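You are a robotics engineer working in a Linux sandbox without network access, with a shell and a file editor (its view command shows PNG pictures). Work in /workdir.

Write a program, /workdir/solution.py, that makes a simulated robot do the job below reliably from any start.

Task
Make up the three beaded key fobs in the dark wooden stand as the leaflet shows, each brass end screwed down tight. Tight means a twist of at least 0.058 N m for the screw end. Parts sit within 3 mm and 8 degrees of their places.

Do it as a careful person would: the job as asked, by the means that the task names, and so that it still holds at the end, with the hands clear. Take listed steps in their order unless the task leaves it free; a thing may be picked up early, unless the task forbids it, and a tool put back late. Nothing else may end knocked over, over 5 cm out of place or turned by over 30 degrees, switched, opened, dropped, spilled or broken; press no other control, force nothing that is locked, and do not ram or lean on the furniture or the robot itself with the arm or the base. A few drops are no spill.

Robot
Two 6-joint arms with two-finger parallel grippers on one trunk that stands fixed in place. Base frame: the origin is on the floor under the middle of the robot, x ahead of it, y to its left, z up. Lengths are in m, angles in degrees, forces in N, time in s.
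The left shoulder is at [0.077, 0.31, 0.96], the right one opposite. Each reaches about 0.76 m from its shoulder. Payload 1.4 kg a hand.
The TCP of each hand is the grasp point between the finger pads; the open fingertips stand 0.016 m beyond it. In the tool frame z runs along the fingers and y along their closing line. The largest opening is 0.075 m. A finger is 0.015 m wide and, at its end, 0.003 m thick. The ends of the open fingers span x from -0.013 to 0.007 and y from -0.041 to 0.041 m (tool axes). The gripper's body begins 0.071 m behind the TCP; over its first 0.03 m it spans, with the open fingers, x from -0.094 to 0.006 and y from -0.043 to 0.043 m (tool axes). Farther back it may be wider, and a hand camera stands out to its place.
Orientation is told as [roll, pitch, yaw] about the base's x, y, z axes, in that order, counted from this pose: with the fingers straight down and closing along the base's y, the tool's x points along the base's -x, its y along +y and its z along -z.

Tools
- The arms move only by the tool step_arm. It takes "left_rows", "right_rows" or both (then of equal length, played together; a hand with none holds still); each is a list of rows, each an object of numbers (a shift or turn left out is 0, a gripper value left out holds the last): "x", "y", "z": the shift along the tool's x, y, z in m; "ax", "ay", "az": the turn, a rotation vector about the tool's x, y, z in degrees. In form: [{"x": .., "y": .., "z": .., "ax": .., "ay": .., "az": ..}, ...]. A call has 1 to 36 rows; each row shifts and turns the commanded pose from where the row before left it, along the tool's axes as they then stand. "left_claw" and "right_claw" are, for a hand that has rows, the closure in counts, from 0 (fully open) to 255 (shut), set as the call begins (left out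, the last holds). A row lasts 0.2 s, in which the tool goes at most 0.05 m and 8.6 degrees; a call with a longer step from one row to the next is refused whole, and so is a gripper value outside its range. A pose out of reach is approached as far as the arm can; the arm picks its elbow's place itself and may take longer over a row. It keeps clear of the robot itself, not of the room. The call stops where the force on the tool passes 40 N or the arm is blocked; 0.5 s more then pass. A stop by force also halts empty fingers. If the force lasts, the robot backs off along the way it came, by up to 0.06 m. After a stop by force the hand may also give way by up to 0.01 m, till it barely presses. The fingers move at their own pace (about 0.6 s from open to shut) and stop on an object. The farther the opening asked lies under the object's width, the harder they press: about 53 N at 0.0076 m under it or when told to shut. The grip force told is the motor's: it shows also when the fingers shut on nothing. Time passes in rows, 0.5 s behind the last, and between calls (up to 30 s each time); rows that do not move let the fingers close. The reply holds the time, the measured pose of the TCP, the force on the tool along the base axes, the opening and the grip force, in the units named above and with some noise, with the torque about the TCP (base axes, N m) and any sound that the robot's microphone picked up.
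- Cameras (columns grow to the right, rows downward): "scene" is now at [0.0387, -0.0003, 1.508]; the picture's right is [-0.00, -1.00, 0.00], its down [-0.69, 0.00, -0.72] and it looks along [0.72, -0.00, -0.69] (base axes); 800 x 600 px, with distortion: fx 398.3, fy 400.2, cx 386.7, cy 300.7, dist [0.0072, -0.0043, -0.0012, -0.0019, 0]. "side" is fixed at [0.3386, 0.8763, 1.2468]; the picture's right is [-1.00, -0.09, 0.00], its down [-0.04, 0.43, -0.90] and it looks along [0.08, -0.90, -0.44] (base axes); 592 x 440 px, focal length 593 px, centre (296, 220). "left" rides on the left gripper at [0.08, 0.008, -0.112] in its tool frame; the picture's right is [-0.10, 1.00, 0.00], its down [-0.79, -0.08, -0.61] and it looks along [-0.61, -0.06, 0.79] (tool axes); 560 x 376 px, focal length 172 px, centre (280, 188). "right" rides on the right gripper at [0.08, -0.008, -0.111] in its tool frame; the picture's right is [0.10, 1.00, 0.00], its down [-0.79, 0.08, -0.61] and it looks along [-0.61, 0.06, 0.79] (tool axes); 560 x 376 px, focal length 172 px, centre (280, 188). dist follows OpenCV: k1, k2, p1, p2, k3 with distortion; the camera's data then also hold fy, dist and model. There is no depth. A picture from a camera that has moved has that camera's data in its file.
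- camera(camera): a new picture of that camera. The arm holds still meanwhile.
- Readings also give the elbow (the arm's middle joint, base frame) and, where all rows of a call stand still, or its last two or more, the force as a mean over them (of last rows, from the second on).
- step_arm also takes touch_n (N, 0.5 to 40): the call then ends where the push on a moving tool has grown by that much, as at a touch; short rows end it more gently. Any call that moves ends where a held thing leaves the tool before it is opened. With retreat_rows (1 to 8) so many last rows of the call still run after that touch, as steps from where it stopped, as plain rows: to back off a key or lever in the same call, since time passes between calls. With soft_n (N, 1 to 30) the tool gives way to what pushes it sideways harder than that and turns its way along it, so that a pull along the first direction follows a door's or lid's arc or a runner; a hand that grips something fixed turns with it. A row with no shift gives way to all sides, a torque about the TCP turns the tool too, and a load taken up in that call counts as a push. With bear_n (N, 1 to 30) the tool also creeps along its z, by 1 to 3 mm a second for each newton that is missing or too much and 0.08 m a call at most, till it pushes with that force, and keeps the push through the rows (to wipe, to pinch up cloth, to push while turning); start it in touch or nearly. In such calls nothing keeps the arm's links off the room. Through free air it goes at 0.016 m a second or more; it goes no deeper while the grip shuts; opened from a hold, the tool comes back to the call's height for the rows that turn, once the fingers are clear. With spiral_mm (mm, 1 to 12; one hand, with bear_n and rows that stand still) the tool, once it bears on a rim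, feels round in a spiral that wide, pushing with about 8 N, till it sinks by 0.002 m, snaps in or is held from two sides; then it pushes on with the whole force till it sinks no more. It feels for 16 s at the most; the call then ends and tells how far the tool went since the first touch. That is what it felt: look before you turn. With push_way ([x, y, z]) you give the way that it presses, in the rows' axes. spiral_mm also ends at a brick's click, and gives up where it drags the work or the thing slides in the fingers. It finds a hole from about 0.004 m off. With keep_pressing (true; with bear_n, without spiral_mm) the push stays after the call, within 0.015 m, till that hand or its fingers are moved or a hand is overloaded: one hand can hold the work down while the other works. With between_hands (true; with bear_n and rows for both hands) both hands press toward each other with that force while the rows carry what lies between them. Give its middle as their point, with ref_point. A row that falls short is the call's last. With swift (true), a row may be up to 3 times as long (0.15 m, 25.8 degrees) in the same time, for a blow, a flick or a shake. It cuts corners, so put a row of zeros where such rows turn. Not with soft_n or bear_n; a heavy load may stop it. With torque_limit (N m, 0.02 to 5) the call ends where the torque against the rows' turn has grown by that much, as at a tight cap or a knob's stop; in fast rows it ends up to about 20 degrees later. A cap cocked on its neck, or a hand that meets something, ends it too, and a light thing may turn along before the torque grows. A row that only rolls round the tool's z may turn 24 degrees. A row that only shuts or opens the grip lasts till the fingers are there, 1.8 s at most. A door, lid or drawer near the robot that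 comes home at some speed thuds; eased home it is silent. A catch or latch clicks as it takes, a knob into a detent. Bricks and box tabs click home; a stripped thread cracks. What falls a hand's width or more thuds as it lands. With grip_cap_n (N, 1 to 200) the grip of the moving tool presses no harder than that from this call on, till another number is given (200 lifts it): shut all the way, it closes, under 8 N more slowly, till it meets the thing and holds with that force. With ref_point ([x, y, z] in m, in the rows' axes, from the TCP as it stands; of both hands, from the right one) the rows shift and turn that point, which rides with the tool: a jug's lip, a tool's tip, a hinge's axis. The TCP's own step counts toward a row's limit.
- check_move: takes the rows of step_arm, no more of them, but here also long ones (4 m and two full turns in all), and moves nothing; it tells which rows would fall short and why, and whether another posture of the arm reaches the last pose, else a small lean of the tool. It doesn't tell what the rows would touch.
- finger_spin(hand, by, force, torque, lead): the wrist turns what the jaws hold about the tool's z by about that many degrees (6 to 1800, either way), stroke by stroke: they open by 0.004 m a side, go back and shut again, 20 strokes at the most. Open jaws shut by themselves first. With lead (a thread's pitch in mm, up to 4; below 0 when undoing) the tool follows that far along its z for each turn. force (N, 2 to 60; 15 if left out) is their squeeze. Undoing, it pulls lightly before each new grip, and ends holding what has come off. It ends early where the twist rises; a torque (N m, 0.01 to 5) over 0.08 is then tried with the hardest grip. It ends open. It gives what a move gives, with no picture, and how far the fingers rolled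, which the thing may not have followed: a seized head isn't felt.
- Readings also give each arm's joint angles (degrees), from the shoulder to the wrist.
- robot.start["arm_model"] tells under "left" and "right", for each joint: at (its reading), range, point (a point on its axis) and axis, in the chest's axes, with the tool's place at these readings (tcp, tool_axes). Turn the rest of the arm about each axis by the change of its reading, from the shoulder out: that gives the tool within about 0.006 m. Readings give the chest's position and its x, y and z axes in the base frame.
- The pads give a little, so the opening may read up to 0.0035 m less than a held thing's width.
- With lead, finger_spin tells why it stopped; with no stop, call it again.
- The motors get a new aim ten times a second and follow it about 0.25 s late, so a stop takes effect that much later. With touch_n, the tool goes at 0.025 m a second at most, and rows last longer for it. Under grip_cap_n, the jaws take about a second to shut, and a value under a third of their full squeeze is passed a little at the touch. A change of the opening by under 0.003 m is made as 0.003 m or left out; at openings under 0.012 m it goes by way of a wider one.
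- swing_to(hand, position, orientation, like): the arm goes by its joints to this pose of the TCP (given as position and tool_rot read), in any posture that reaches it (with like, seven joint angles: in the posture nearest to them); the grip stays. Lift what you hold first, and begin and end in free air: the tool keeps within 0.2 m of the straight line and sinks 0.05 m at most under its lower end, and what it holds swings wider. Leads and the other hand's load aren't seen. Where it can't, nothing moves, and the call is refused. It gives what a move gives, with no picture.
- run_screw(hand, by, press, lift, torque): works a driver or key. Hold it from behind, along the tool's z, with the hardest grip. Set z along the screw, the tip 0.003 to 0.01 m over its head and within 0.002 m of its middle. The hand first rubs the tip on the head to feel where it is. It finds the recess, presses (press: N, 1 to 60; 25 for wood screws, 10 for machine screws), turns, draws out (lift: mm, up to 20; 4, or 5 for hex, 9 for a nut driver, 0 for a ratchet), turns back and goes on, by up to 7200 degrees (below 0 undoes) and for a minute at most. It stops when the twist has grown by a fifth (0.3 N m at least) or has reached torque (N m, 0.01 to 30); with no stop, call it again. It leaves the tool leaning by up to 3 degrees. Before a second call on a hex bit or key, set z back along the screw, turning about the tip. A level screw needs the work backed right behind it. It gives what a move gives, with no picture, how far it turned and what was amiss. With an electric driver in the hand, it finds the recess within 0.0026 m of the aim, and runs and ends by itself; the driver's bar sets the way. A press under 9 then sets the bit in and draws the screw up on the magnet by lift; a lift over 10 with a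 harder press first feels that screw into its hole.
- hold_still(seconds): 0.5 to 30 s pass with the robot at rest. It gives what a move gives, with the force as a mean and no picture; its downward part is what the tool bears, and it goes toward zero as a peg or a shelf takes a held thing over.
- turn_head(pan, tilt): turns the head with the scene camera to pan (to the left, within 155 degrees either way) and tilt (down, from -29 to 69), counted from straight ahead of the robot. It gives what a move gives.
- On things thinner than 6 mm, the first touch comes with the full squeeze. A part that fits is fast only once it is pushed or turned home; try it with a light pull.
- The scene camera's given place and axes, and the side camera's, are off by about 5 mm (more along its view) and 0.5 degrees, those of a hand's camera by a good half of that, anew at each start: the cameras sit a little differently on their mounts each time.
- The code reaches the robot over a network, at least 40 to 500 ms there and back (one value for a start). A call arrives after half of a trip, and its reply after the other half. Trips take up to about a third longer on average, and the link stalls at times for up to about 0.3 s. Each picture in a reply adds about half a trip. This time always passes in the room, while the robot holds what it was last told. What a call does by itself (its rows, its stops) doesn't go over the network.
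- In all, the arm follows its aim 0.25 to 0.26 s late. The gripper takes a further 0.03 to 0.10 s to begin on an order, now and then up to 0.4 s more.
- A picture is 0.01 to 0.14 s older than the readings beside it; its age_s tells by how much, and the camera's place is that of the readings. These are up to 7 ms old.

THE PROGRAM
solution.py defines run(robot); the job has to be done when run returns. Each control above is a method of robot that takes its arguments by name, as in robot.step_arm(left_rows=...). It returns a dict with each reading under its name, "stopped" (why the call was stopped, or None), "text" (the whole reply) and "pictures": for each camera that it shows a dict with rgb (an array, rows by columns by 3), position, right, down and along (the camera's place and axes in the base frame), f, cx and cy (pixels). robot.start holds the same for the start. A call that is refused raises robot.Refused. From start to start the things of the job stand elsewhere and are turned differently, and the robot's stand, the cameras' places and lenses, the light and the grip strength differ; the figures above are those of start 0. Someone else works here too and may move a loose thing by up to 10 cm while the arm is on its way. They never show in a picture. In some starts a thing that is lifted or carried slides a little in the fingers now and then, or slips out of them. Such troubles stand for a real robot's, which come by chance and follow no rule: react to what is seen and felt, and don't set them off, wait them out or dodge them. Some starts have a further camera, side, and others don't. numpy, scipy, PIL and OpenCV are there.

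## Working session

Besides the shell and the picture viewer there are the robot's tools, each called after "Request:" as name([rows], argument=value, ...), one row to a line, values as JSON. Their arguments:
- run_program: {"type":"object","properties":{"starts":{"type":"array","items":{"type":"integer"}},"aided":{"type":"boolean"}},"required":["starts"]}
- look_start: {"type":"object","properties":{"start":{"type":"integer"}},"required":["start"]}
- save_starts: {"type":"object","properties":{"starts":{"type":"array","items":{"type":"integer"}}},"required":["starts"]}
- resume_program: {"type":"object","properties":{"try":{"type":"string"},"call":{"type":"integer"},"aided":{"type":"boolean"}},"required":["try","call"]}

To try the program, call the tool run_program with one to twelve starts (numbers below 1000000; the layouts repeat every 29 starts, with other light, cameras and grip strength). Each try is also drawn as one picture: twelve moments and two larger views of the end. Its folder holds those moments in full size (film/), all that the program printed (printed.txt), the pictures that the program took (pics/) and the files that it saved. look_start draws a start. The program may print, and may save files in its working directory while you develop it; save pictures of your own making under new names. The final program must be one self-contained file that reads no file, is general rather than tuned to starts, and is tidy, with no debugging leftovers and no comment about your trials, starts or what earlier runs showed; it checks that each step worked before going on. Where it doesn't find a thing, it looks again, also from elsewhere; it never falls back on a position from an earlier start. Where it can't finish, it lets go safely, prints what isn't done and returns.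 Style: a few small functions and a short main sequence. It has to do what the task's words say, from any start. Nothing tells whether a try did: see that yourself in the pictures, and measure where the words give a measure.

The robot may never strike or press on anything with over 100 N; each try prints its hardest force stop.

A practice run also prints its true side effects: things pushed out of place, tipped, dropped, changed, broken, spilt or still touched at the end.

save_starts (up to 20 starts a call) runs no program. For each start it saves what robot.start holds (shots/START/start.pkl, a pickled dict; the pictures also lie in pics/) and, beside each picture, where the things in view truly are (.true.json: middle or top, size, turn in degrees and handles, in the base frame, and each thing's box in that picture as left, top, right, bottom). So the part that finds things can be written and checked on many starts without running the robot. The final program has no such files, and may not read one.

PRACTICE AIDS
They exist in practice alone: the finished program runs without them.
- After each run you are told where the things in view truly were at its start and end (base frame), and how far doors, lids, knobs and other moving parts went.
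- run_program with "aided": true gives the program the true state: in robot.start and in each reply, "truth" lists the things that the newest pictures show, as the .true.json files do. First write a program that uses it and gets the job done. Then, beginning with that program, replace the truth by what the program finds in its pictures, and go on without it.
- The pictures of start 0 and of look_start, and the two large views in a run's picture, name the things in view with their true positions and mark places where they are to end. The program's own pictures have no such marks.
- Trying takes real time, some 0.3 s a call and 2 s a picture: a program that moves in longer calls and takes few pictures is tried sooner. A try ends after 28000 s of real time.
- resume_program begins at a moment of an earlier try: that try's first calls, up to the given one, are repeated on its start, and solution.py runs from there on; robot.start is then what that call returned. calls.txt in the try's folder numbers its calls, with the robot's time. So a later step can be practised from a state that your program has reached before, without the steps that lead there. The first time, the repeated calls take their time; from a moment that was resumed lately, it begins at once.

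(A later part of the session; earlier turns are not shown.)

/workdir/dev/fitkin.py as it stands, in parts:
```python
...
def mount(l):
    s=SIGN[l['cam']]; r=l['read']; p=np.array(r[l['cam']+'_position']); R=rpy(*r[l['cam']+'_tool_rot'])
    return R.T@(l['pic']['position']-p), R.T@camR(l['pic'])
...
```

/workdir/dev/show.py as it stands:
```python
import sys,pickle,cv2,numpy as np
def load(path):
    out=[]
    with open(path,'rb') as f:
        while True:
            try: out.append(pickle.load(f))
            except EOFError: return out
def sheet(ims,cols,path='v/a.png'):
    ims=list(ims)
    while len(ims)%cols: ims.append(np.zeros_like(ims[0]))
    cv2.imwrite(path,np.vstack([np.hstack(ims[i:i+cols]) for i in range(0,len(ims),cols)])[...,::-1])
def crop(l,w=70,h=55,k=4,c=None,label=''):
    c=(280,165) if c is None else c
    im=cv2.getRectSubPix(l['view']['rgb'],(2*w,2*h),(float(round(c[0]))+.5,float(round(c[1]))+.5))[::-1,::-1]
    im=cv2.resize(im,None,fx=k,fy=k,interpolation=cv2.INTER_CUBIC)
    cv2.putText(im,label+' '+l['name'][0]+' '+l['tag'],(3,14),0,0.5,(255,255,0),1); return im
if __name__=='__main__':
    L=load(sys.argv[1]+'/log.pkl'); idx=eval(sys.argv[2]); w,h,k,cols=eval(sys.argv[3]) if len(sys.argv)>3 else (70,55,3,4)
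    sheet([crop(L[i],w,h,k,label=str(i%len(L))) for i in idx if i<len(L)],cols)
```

View /workdir/v/a.png

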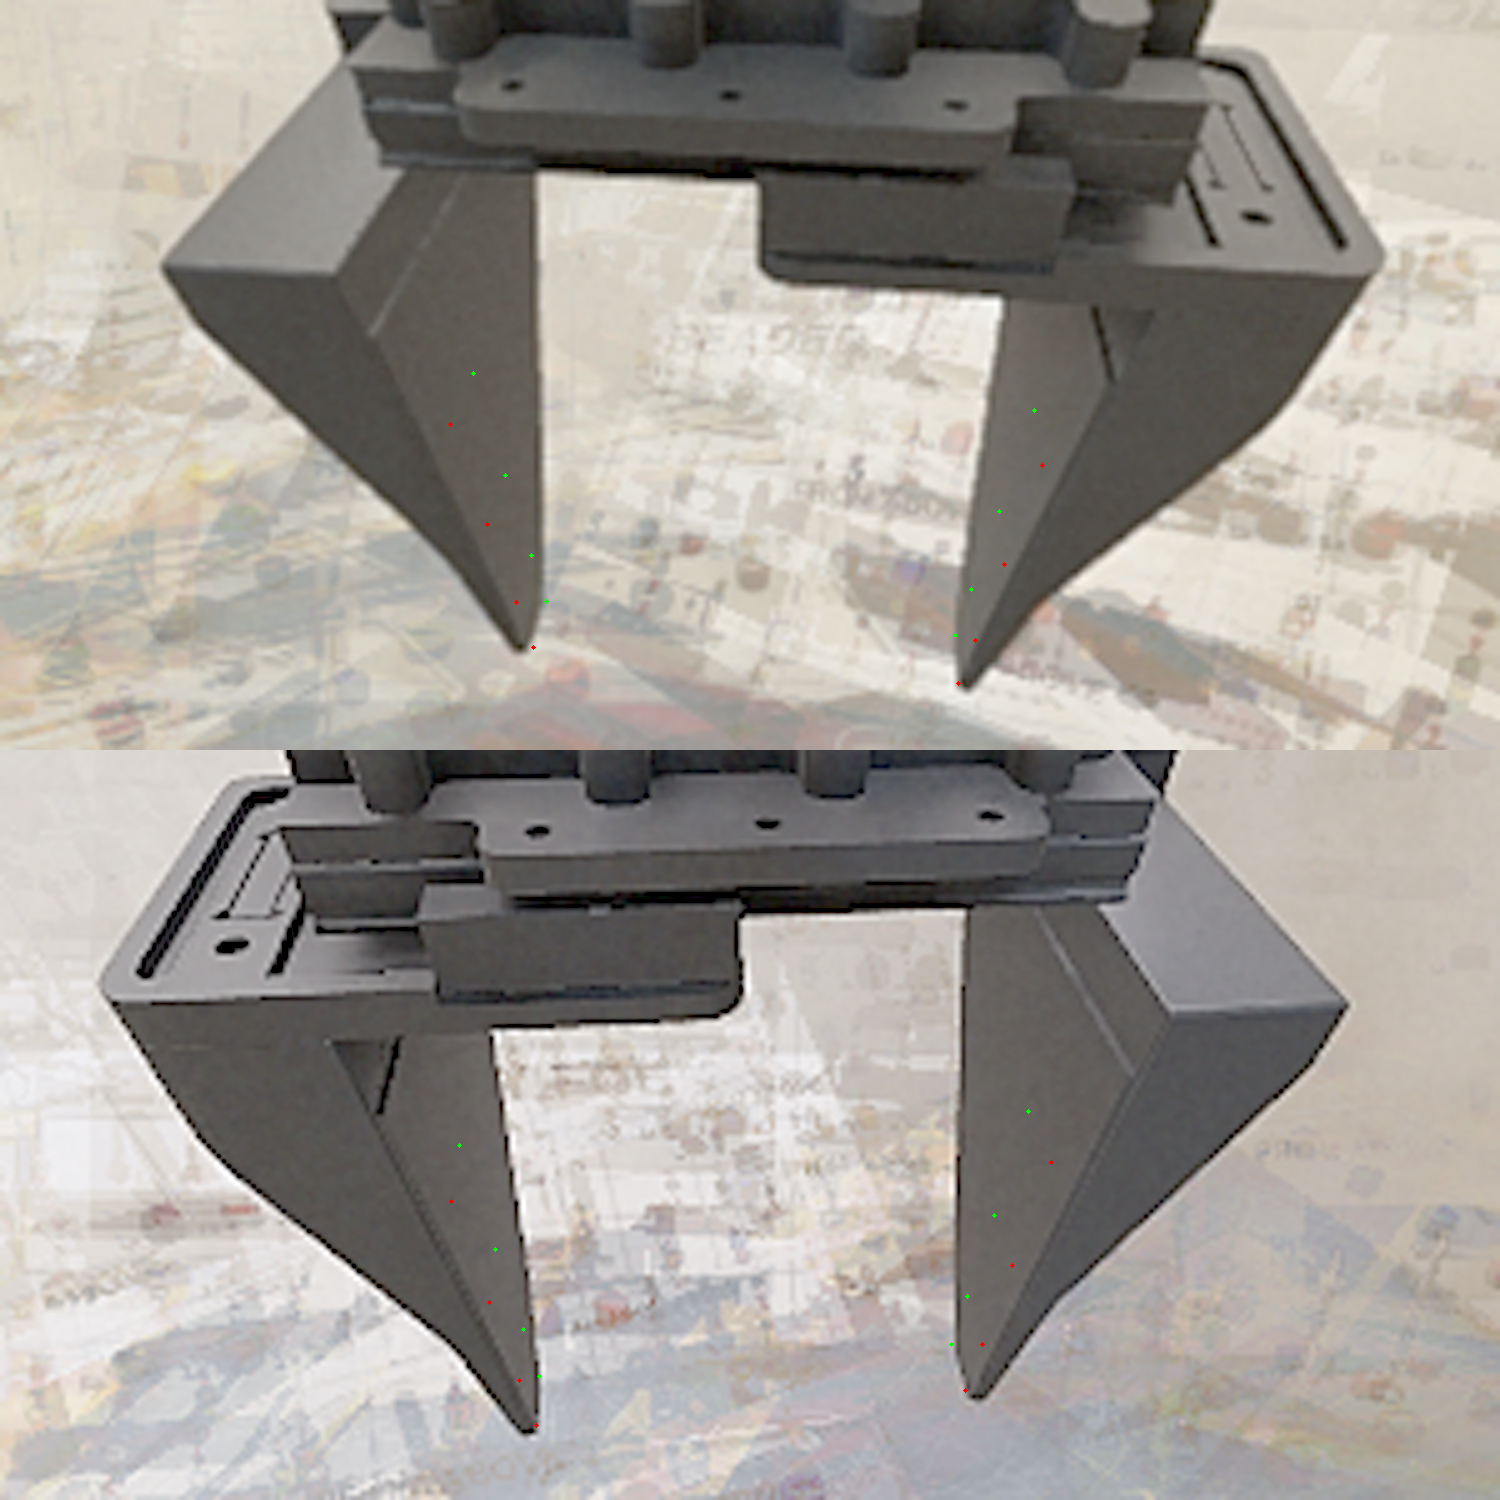

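```bash
mkdir -p /workdir/src; cd /workdir; cat > src/a_geometry.py <<'EOF'
"""Makes up three beaded key fobs: bars into the stand, beads layer by layer, brass ends screwed tight."""
import copy
import itertools

import cv2
import numpy as np
from scipy import ndimage as ndi
from scipy.spatial.transform import Rotation

EX, EY, EZ = np.eye(3)

JOINT_RANGE = np.radians([[-148, 173], [-88, 118], [2, 175], [-88, 88], [2, 178], [-118, 118]])
JOINT_PLAY = np.radians([0.11, 0, 0, 0, 0.04, 0.04])
# Spread of an arm's errors: base turn and shift, camera shift and turn, joint offsets, gains and play.
ERROR_SPREAD = np.r_[[0.02] * 3, [0.02] * 3, [0.003] * 3, [0.006] * 3, [0.03] * 6, [0.006] * 6, [0.5] * 6]
FINGERTIP = np.array([0.005, 0, 0.014])

MAT_Z = 0.741
MAT_PITCH = np.array([0.02593, 0.02533])
STAND_TOP = 0.766
STAND_DOT = np.array([-0.018, 0.110])


class Trouble(Exception):
    """A step did not work out."""


# ---------------------------------------------------------------- geometry

def turn(vector):
    return cv2.Rodrigues(np.asarray(vector, float))[0]


def turn_of(matrix):
    return Rotation.from_matrix(matrix).as_rotvec()


def tool_axes(roll, pitch, yaw):
    return Rotation.from_euler('xyz', [roll, pitch, yaw], degrees=True).as_matrix() * [-1, 1, -1]


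def aim(heading, tilt):
    """Tool axes with the fingers leaning out by tilt toward heading and closing level."""
    return turn(EZ * np.radians(heading)) @ turn(-EY * np.radians(tilt)) * [-1, 1, -1]


def shoulder(side):
    return np.array([0.06, 0.3 * side, 0.96])


def forward(side, q):
    """TCP, tool axes, and a point on and the axis of each joint."""
    points = np.array([[0, 0, 0], [.02, 0, 0], [.02, 0, .264], [-.04, 0, .509], [-.04, 0, .583], [-.04, 0, .583]])
    axes = np.array([-side * EZ, EY, EY, EY, -side * EX, EY])
    rot, shift = np.eye(3), shoulder(side)
    for j in range(6):
        step = turn(axes[j] * q[j])
        point, points[j], axes[j] = points[j].copy(), rot @ points[j] + shift, rot @ axes[j]
        shift, rot = shift + rot @ (point - step @ point), rot @ step
    return rot @ [0.004, -side * 0.1663, 0.583] + shift, rot @ np.array([EX, side * EZ, -side * EY]).T, points, axes


def inverse(side, p, rot):
    """Joint angles for a tool pose, or None out of reach."""
    wrist = p - 0.1663 * rot[:, 2] - 0.044 * rot[:, 0] - shoulder(side)
    azimuth = np.arctan2(wrist[1], wrist[0])
    m = turn(-EZ * azimuth) @ rot @ np.array([EX, side * EZ, -side * EY])
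    pitch = np.arctan2(-side * m[0, 1], -side * m[2, 1]) % (2 * np.pi)
    x, z = np.hypot(*wrist[:2]) - 0.02 - 0.074 * np.sin(pitch), wrist[2] - 0.074 * np.cos(pitch)
    upper, lower, crank = 0.264, np.hypot(0.06, 0.245), np.arctan2(0.06, 0.245)
    cosine = (x * x + z * z - upper ** 2 - lower ** 2) / (2 * upper * lower)
    if abs(cosine) > 1:
        return None
    bend = np.arccos(cosine)
    lift = np.arctan2(x, z) - np.arctan2(lower * np.sin(bend), upper + lower * np.cos(bend))
    q = np.array([-side * azimuth, lift, bend + crank, pitch - lift - bend - crank,
                  np.arccos(np.clip(m[1, 1], -1, 1)), np.arctan2(-side * m[1, 0], side * m[1, 2])])
    return q if np.all((q > JOINT_RANGE[:, 0]) & (q < JOINT_RANGE[:, 1])) else None


EOF
cat > src/b_pictures.py <<'EOF'
# ---------------------------------------------------------------- pictures

class View:
    """A picture with its camera's pose."""

    def __init__(self, picture):
        self.rgb, self.at = picture['rgb'], np.array(picture['position'])
        u, _, v = np.linalg.svd(np.array([picture['right'], picture['down'], picture['along']]).T)
        self.rot = u @ v
        self.focal = np.array([picture['f'], picture.get('fy', picture['f'])])
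        self.centre = np.array([picture['cx'], picture['cy']]) - 0.5
        self.lens = np.array(picture.get('dist', np.zeros(5)))
        self.image = cv2.GaussianBlur(self.rgb.astype(np.float32), (0, 0), 0.5)

    def pixel(self, points):
        d = (np.asarray(points) - self.at) @ self.rot
        x, y = np.moveaxis(d[..., :2] / np.maximum(d[..., 2:], 1e-4), -1, 0)
        if self.lens.any():
            k1, k2, p1, p2, k3 = self.lens
            r = np.minimum(x * x + y * y, 2.0)
            gain = 1 + k1 * r + k2 * r * r + k3 * r ** 3
            x, y = x * gain + 2 * p1 * x * y + p2 * (r + 2 * x * x), y * gain + p1 * (r + 2 * y * y) + 2 * p2 * x * y
        return np.stack([x, y], -1) * self.focal + self.centre

    def rays(self, uv):
        xy = (np.asarray(uv) - self.centre) / self.focal
        return np.concatenate([xy, np.ones_like(xy[..., :1])], -1)

    def sample(self, uv):
        """Colours at a table of pixel places; black outside the picture."""
        return cv2.remap(self.image, uv.astype(np.float32), None, cv2.INTER_CUBIC).clip(0)

    def from_above(self, z, centre, half, step):
        """The picture's logarithm laid onto a level plane, and the place of each of its pixels."""
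        ticks = [c + np.arange(-round(h / step), round(h / step) + 1) * step for c, h in zip(centre, half)]
        points = np.stack(np.broadcast_arrays(ticks[0][:, None], ticks[1], z), -1)
        return np.log(self.sample(self.pixel(points)) + 8), points


def mat_lines(view):
    """Rays to points on the mat's grid lines, the coordinate that each line fixes, and weights."""
    grey, soft = cv2.GaussianBlur(view.image.mean(2), (0, 0), 0.5), cv2.GaussianBlur(view.image, (0, 0), 2.0)
    level, log = soft.mean(2) + 8, np.log(soft + 8)
    edge = np.abs(cv2.Sobel(log, -1, 1, 0)).max(2) + np.abs(cv2.Sobel(log, -1, 0, 1)).max(2)
    v, u = np.mgrid[:grey.shape[0], :grey.shape[1]].astype(np.float32)
    rays = view.rays(np.stack([u, v], -1)).astype(np.float32)
    near = -rays @ view.rot[2] > (view.at[2] - MAT_Z) / 0.45 * np.linalg.norm(rays, axis=2)
    plain, warm = near & (ndi.maximum_filter(edge, 3) < 0.28) & (level > 35), log[..., 0] - log[..., 2]
    plain[:3] = plain[-3:] = plain[:, :3] = plain[:, -3:] = False
    plain &= warm < np.percentile(np.r_[warm[plain], 0], 10) + 0.14
    fine = (grey - cv2.GaussianBlur(grey, (0, 0), 2.0)) / level * plain
    found = []
    for axis in (0, 1):
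        along = (view.rot[1 - axis, :2] - rays[..., :2] * view.rot[1 - axis, 2]).astype(np.float32)
        tx, ty = cv2.split(along / (np.linalg.norm(along, axis=2, keepdims=True) + 1e-9))
        ridge = sum(cv2.remap(fine, u + k * tx, v + k * ty, cv2.INTER_LINEAR) for k in np.linspace(-9, 9, 13).tolist()) / 13
        low, high = (cv2.remap(ridge, u - k * ty, v + k * tx, cv2.INTER_CUBIC) for k in (-1, 1))
        floor = max(0.003, -np.percentile(np.r_[ridge[plain], 0], 10))
        top = plain & (ridge > floor) & (ridge > low) & (ridge > high)
        shift = 0.5 * (high - low)[top] / (2 * ridge - low - high)[top]
        found.append(np.c_[view.rays(np.c_[u[top] - shift * ty[top], v[top] + shift * tx[top]]),
                           np.full(top.sum(), axis), np.minimum(ridge[top] / floor - 0.7, 2.0) / 2])
    found = np.vstack(found)
    return found[:, :3], found[:, 3].astype(int), found[:, 4]


def line_direction(rays, weights, axis):
    """The way that one family of grid lines runs, searched round the base axis."""
    rays = rays / np.linalg.norm(rays, axis=1)[:, None]

    def sharpness(tip):
        angle = np.arctan2(rays[:, axis] - tip[0] * rays[:, 1 - axis], tip[1] * rays[:, 1 - axis] - rays[:, 2])
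        return (np.diff(np.convolve(np.bincount(((angle + 3.2) * bins).astype(int), weights, 3), [1, 2, 1])) ** 2).sum()

    best = np.zeros(2)
    for step, count, bins in ((0.75, 12, 215), (0.2, 4, 345)):
        steps = np.radians(np.arange(-count, count + 1) * step)
        best = max(best + np.stack(np.meshgrid(steps, steps), -1).reshape(-1, 2), key=sharpness)
    way = np.ones(3)
    way[axis], way[2] = best
    return way / np.linalg.norm(way)


def seek_mat(view, origin):
    """A copy of a view whose pose is degrees and centimetres off, set onto the nearest fit of the grid."""
    view = copy.copy(view)
    rays, axis, weights = mat_lines(view)
    along_y, along_x = (line_direction(rays[axis == a] @ view.rot.T, weights[axis == a], a) for a in (0, 1))
    u, _, v = np.linalg.svd(np.array([along_x, along_y, np.cross(along_x, along_y)]))
    view.rot = u @ v @ view.rot
    rays, axis, weights = mat_lines(view)
    rays = rays @ view.rot.T
    heights = view.at[2] - MAT_Z + np.arange(-0.025, 0.025, 0.0004)
    waves = np.array([np.exp(2j * np.pi / MAT_PITCH[a] * np.outer(heights, rays[axis == a, a] / -rays[axis == a, 2]))
                      @ weights[axis == a] for a in (0, 1)])
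    best = np.abs(waves).sum(0).argmax()
    xy = origin - np.angle(waves[:, best]) / (2 * np.pi) * MAT_PITCH
    view.at = np.r_[xy + np.round((view.at[:2] - xy) / MAT_PITCH) * MAT_PITCH, MAT_Z + heights[best]]
    return view


def fit_mat(view, origin):
    """A copy of a view with its pose fitted to the grid, that pose's covariance and the share of points that fit."""
    view = copy.copy(view)
    rays, axis, weights = mat_lines(view)
    across, rows, moved = np.eye(3)[axis], np.arange(len(axis)), np.zeros(6)
    prior = np.diag(np.r_[[0.02] * 3, [0.004] * 3] ** -2) * 5
    for width in (3, 3, 2, 2, 1.5, 1.2, 1, 1):
        way, height = rays @ view.rot.T, view.at[2] - MAT_Z
        hit = view.at[axis] - way[rows, axis] * height / np.minimum(way[:, 2], -1e-3)
        line = origin[axis] + np.round((hit - origin[axis]) / MAT_PITCH[axis]) * MAT_PITCH[axis]
        normal = across * height + np.outer(line - view.at[axis], EZ)
        scale = view.focal[0] / (np.linalg.norm((normal @ view.rot)[:, :2], axis=1) + 1e-9)
        miss = (normal * way).sum(1) * scale
        slope = np.c_[np.cross(way, normal), -across[:, :2] * way[:, 2:], way[rows, axis]] * scale[:, None]
        usable = weights * (-0.025 * way[:, 2] * scale > 6)
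        trust = usable / (1 + (miss / width) ** 2) ** 2
        info = slope.T @ (slope * trust[:, None]) + prior
        step = -np.linalg.solve(info, slope.T @ (trust * miss) + prior @ moved)
        view.rot, view.at, moved = turn(step[:3]) @ view.rot, view.at + step[3:], moved + step
    view.spread, view.share = 5 * np.linalg.inv(info), trust.sum() / (usable.sum() + 60)
    return view


def find_stand(view, centre, half):
    """The middle of the dark stand, by its wood and its white dot; None if it does not show."""
    log, points = view.from_above(STAND_TOP, centre, np.add(half, (0.04, 0.13)), 0.001)
    red = log[..., 0] - log[..., 1]
    wood, white = cv2.blur(np.clip((red - 0.15) / 0.15, 0, 1), (250, 64)), log.mean(2) - red
    dot = cv2.GaussianBlur(white, (0, 0), 3) - cv2.GaussianBlur(white, (0, 0), 8)
    score = (wood ** 2 * np.roll(dot, -np.round(STAND_DOT * 1000).astype(int), (0, 1)))[40:-40, 130:-130]
    return points[40:-40, 130:-130, :2].reshape(-1, 2)[score.argmax()] if score.max() > 0.3 else None


def find_fingertips(views, near):
    """The pixels of the fingers' ends, which stay dark while the background changes."""
    grey, tips = np.percentile([view.image.mean(2) for view in views], 80, axis=0).astype(np.float32), []
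    for uv in near:
        patch = cv2.resize(cv2.getRectSubPix(grey, (31, 31), uv.tolist()), None, fx=8, fy=8, interpolation=cv2.INTER_CUBIC)
        labels, _ = ndi.label(patch < np.percentile(patch, [3, 60]).mean())
        rows, columns = np.nonzero(labels == np.bincount(labels[-1], minlength=2)[1:].argmax() + 1)
        tips.append(uv + (np.array([columns[rows < rows.min() + 16].mean(), rows.min()]) + 0.5) / 8 - 15.5)
    return np.array(tips)


EOF
cat > src/c_arm.py <<'EOF'
# ---------------------------------------------------------------- arms

class Arm:
    """One arm, with the difference between its readings and its true pose learnt from the mat's grid."""

    def __init__(self, bench, name):
        self.bench, self.robot, self.name, self.side = bench, bench.robot, name, 1 if name == 'left' else -1
        self.errors, self.doubt, self.sights = np.zeros(len(ERROR_SPREAD)), np.diag(ERROR_SPREAD ** 2), []
        self.play, self.q, self.drift, self.tcp_shift = np.zeros(6), None, None, np.zeros(3)
        start = self.robot.start
        view, rot = View(start['pictures'][name]), tool_axes(*start[name + '_tool_rot'])
        self.mount = rot.T @ (view.at - start[name + '_position']), rot.T @ view.rot
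        self.read(start)

    def read(self, reply):
        self.reply = reply
        self.gap, self.force = reply[self.name + '_finger_gap'], np.array(reply[self.name + '_force'])
        self.set_told(np.array(reply[self.name + '_position']), tool_axes(*reply[self.name + '_tool_rot']))

    def set_told(self, p, rot):
        q = inverse(self.side, p, rot)
        if q is None:
            q = np.radians(np.delete(self.reply[self.name + '_joint angles'], 2))
        self.play = self.play if self.q is None else self.play_at(q)
        self.q, self.told = q, (p, rot)
        self.p, self.rot = self.true_pose(q, self.play)

    def play_at(self, q):
        return np.clip(self.play + self.q - q, -JOINT_PLAY, JOINT_PLAY)

    def model(self, q, play):
        """Tool pose, camera pose, and how the camera pose changes with the errors."""
        e, base = self.errors, shoulder(self.side)
        terms = np.hstack([np.eye(6), np.diag(q - np.radians([0, 40, 80, 30, 90, 0])), np.diag(play)])
        p, rot, points, axes = forward(self.side, q + play + terms @ e[12:])
        at, look = p + rot @ (self.mount[0] + e[6:9]), rot @ self.mount[1] @ turn(e[9:12])
        slope = np.block([[np.eye(3), np.zeros((3, 6)), look, axes.T @ terms],
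                          [np.cross(np.eye(3), at - base).T, np.eye(3), rot, np.zeros((3, 3)),
                           np.cross(axes, at - points).T @ terms]])
        lean, foot = turn(e[:3]), base + e[3:6]
        return lean @ (p + rot @ self.tcp_shift - base) + foot, lean @ rot, lean @ (at - base) + foot, lean @ look, slope

    def true_pose(self, q, play):
        p, rot = self.model(q, play)[:2]
        if self.drift is not None:
            place, spin, shift = self.drift
            fade = np.exp(-(np.linalg.norm(p - place) / 0.06) ** 2)
            p, rot = p + fade * shift, turn(fade * spin) @ rot
        return p, rot

    def refit(self):
        info, pull = np.diag(ERROR_SPREAD ** -2), -self.errors / ERROR_SPREAD ** 2
        for q, play, rot, at, weight in self.sights[:10] + self.sights[10:][-50:]:
            _, _, model_at, model_rot, slope = self.model(q, play)
            miss = np.r_[turn_of(rot @ model_rot.T), at - model_at]
            trust = 1 / (1 + miss @ weight @ miss / 40) if len(self.sights) > 8 else 1
            info, pull = info + trust * slope.T @ weight @ slope, pull + trust * slope.T @ weight @ miss
        self.doubt = np.linalg.inv(info)
        self.errors = self.errors + self.doubt @ pull

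    def learn(self, view, fit):
        """Takes a pose from the grid into the model, unless it is unlikely, and corrects the view by it."""
        noise, slope = np.diag(np.r_[[0.0012] * 3, [0.0004] * 3] ** 2), self.model(self.q, self.play)[4]
        miss = np.r_[turn_of(fit.rot @ view.rot.T), fit.at - view.at]
        odds = miss @ np.linalg.solve(slope @ self.doubt @ slope.T + fit.spread + 2 * noise, miss)
        self.last_fit = fit.share, odds, np.r_[np.degrees(miss[:3]), miss[3:] * 1000]  # DEBUG
        if fit.share < (0.4 if len(self.sights) > 4 else 0.6) or odds > 40:
            return False
        self.sights.append((self.q, self.play, fit.rot, fit.at, np.linalg.inv(fit.spread + noise)))
        for _ in range(1 if len(self.sights) > 8 else 4):
            self.refit()
        p, _, at, rot, _ = self.model(self.q, self.play)
        fix = noise @ np.linalg.solve(fit.spread + noise, np.r_[turn_of(fit.rot @ rot.T), fit.at - at])
        self.drift = p, fix[:3], fix[3:] + np.cross(fix[:3], p - at)
        view.at, view.rot = at + fix[3:], turn(fix[:3]) @ rot
        return True

    def look(self):
        """A picture of the hand's camera, with its true pose."""
        reply = self.robot.camera(camera=self.name)
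        view = View(reply['pictures'][self.name])
        rot = view.rot @ self.mount[1].T
        self.set_told(view.at - rot @ self.mount[0], rot)
        view.at, view.rot = self.model(self.q, self.play)[2:4]
        self.drift, fit = None, fit_mat(view, self.bench.origin)
        if len(self.sights) < 6:
            fit = max(fit, fit_mat(seek_mat(view, self.bench.origin), self.bench.origin), key=lambda f: f.share)
        if self.sights or self.bench.anchor(fit):
            self.learn(view, fit)
        self.p, self.rot = view.tool = self.true_pose(self.q, self.play)
        record(self, view, reply)  # DEBUG
        return view

    def measure_fingers(self, views):
        """Puts the TCP where the open fingers show in the pictures."""
        view, (p, rot) = views[-1], views[-1].tool
        rays = view.rays(find_fingertips(views, view.pixel(p + (FINGERTIP + np.outer([1, -1], EY) * 0.0385) @ rot.T)))
        rays = rays @ view.rot.T @ rot
        rays = rays / rays[:, 2:]
        middle = rot.T @ (view.at - p) + rays.mean(0) * 0.0775 / np.linalg.norm(rays[0] - rays[1])
        return middle  # DEBUG
EOF
cat > dev/replay.py <<'EOF'
import sys,pickle,time; sys.path.insert(0,'dev')
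from show import load, sheet
for f in ('a_geometry','b_pictures','c_arm'): exec(open(f'src/{f}.py').read())
np.set_printoptions(precision=4, suppress=True, linewidth=200)
def record(*a): pass
class Fake:
    def __init__(s,i): s.start=pickle.load(open(f'shots/{i}/start.pkl','rb'))
    def camera(s,camera): return {'pictures':{camera:s.next}}
class B:
    def anchor(self, fit):
        seen = find_stand(fit, self.stand, (0.05, 0.05)) if fit.share > 0.6 else None
        if seen is None: return False
        shift = self.stand - seen
        if any(arm.sights for arm in self.arms): shift = np.round(shift / MAT_PITCH) * MAT_PITCH
        else: self.origin = self.origin + shift
        fit.at = fit.at + np.r_[shift, 0]
        return True
if __name__=='__main__':
  out={}
  for s in (2,3,4,5,6,7,8,9,10,12):
    b=B(); b.robot=Fake(s); b.origin=np.zeros(2); r=pickle.load(open(f'runs/017_start{s}/scene.pkl','rb')); sc=View(r['pictures']['scene'])
    b.stand=find_stand(sc,(0.58,-0.05),(0.15,0.2)); b.arms=[Arm(b,'left'),Arm(b,'right')]; L=load(f'runs/017_start{s}/log.pkl'); vs=[]
    for a in b.arms[::-1]:
        line=''; views=[]
        for l in L:
            if l['name']!=a.name: continue
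            b.robot.next=l['raw']; n=len(a.sights); a.last_fit=(0,0,0); v=a.look(); v.tag=l['tag']; v.name=a.name; v.gap=l['gap']; views.append(v)
            line+=' %s%.2f/%d'%('' if len(a.sights)>n else '*',a.last_fit[0],a.last_fit[1])
            if len(views)==8: m=a.measure_fingers(views)
        print(s,a.name[0],(m*1000).round(1),line); vs+=views
    for v in vs+[sc]: del v.image
    out[s]=dict(stand=b.stand,scene=sc.__dict__,truth=r['truth'],views=[v.__dict__ for v in vs])
  pickle.dump(out,open('v/data.pkl','wb'))
EOF
export OMP_NUM_THREADS=1; time python dev/replay.py
```

```text
2 r [ 7.5 -0.4 11.5]  0.87/1 0.87/1 0.85/0 0.69/2 0.80/1 0.79/0 0.85/1 0.86/1 0.87/2 0.86/1 0.85/2 0.80/2 0.83/6 0.85/0 0.82/1 0.82/0
2 l [ 8.1  0.4 12. ]  0.87/3 0.88/1 0.88/2 0.85/5 0.83/2 0.82/2 0.83/1 0.86/0 0.89/1 0.88/2 0.85/14 0.85/7 0.86/1 0.87/0 0.81/4 0.83/4
3 r [ 6.4 -0.  11.1]  0.88/1 0.88/4 0.85/2 *0.58/2 0.84/1 0.61/5 0.84/3 0.88/0 0.86/1 0.85/1 0.82/4 0.79/1 0.81/9 0.84/4 0.55/1 0.60/1
3 l [ 6.2  1.6 10.8]  0.90/0 0.88/3 0.87/3 0.84/4 0.86/2 0.83/8 0.84/3 0.88/1 0.87/1 0.84/2 0.83/0 0.80/1 0.89/1 0.88/1 0.85/3 0.85/2
4 r [ 8.   0.8 11.2]  *0.00/0 0.89/1 0.88/1 0.80/2 0.85/1 0.76/3 0.86/0 0.90/1 0.85/2 0.83/0 0.87/0 0.84/0 0.85/12 0.87/0 0.85/1 0.85/0
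4 l [ 8.3  1.  12.5]  0.90/1 0.90/2 0.85/1 0.87/3 0.86/5 0.84/2 0.86/0 0.88/1 0.87/1 0.87/1 0.87/11 0.86/2 0.88/5 0.87/2 0.71/1 0.67/5
5 r [ 8.5  0.2 12.4]  0.89/4 0.84/1 0.83/0 0.74/2 0.81/1 0.74/2 0.79/1 0.88/1 0.86/1 0.81/1 0.87/1 0.88/0 0.88/0 0.89/0 0.79/3 0.79/1
5 l [ 8.8 -0.8 10.7]  0.90/0 0.88/0 0.87/1 0.82/2 0.84/2 0.78/0 0.86/2 0.90/0 0.86/1 0.86/1 0.85/0 0.87/0 0.85/4 0.84/0 0.84/2 0.84/1
6 r [ 7.2  0.1 12.1]  *0.00/0 0.87/2 0.85/0 0.79/2 0.84/3 0.77/3 0.86/2 0.88/1 0.87/2 0.85/1 0.82/5 0.78/0 0.82/11 0.83/0 0.79/2 0.81/1
6 l [ 7.6 -0.1 12.5]  *0.00/0 0.89/2 0.88/1 0.77/2 0.85/4 0.75/0 0.83/0 0.87/2 0.88/1 0.85/1 0.86/0 0.86/1 0.78/10 0.78/0 0.64/4 0.68/3
7 r [ 7.3 -0.5 11.7]  0.82/2 0.82/1 0.67/2 0.75/3 0.80/2 0.80/2 0.79/2 0.83/0 0.79/4 0.74/3 0.80/1 0.70/0 0.83/2 0.84/0 0.75/1 0.76/0
7 l [ 6.4 -1.6 11.5]  0.84/1 0.86/1 0.86/1 0.85/1 0.83/2 0.82/2 0.72/0 0.85/4 0.85/2 0.81/0 0.86/0 0.84/0 0.84/2 0.85/3 0.80/8 0.83/2
8 r [ 7.4 -0.6 12.1]  0.89/3 0.87/3 0.86/2 0.75/1 0.73/1 0.72/3 0.83/2 0.88/3 0.85/2 0.80/2 0.77/3 0.76/1 0.85/2 0.85/1 0.81/1 0.81/1
8 l [ 7.1 -0.3 12.8]  0.85/1 0.87/3 0.78/2 0.77/1 0.78/3 0.78/1 0.79/1 0.83/2 0.85/1 0.85/1 0.88/0 0.87/0 0.77/8 0.78/0 0.77/5 0.77/1
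9 r [ 7.1  0.3 11.4]  0.85/0 0.83/2 0.85/3 0.68/3 0.86/5 0.66/3 0.80/5 0.86/2 0.86/2 0.81/1 0.77/1 0.74/2 0.86/0 0.86/0 0.82/0 0.80/0
9 l [ 7.   0.8 10.3]  0.90/0 0.89/1 0.88/3 0.84/1 0.88/2 0.80/1 0.82/0 0.89/0 0.89/10 0.89/5 0.88/1 0.88/1 0.83/10 0.84/0 0.81/1 0.82/0
10 r [ 5.1 -1.5 10.6]  0.85/2 0.83/0 0.79/1 0.70/0 0.75/6 0.67/1 0.81/2 0.86/2 0.85/3 0.83/1 0.77/1 0.74/0 0.87/2 0.87/1 0.83/9 0.82/0
10 l [ 6.2 -0.2 11.7]  0.88/0 0.88/1 0.86/2 0.83/3 0.83/2 0.79/2 0.84/0 0.86/1 0.89/1 0.87/2 0.88/0 0.88/2 0.85/12 0.87/7 0.81/6 0.82/3
12 r [ 7.8 -0.2 11.9]  0.88/0 0.85/1 0.81/0 *0.60/48 0.81/1 0.70/0 0.81/1 0.86/2 0.87/1 0.75/1 0.82/2 0.80/1 0.89/1 0.89/0 0.83/0 0.82/0
12 l [ 8.8  0.2 11.8]  0.89/6 0.85/5 0.87/6 0.82/4 0.82/2 0.70/0 0.78/1 0.88/4 0.90/3 0.88/2 0.89/2 0.89/4 0.75/10 0.72/4 0.76/3 0.79/2
real	1m2.564s
user	1m8.447s
sys	0m5.483s
```

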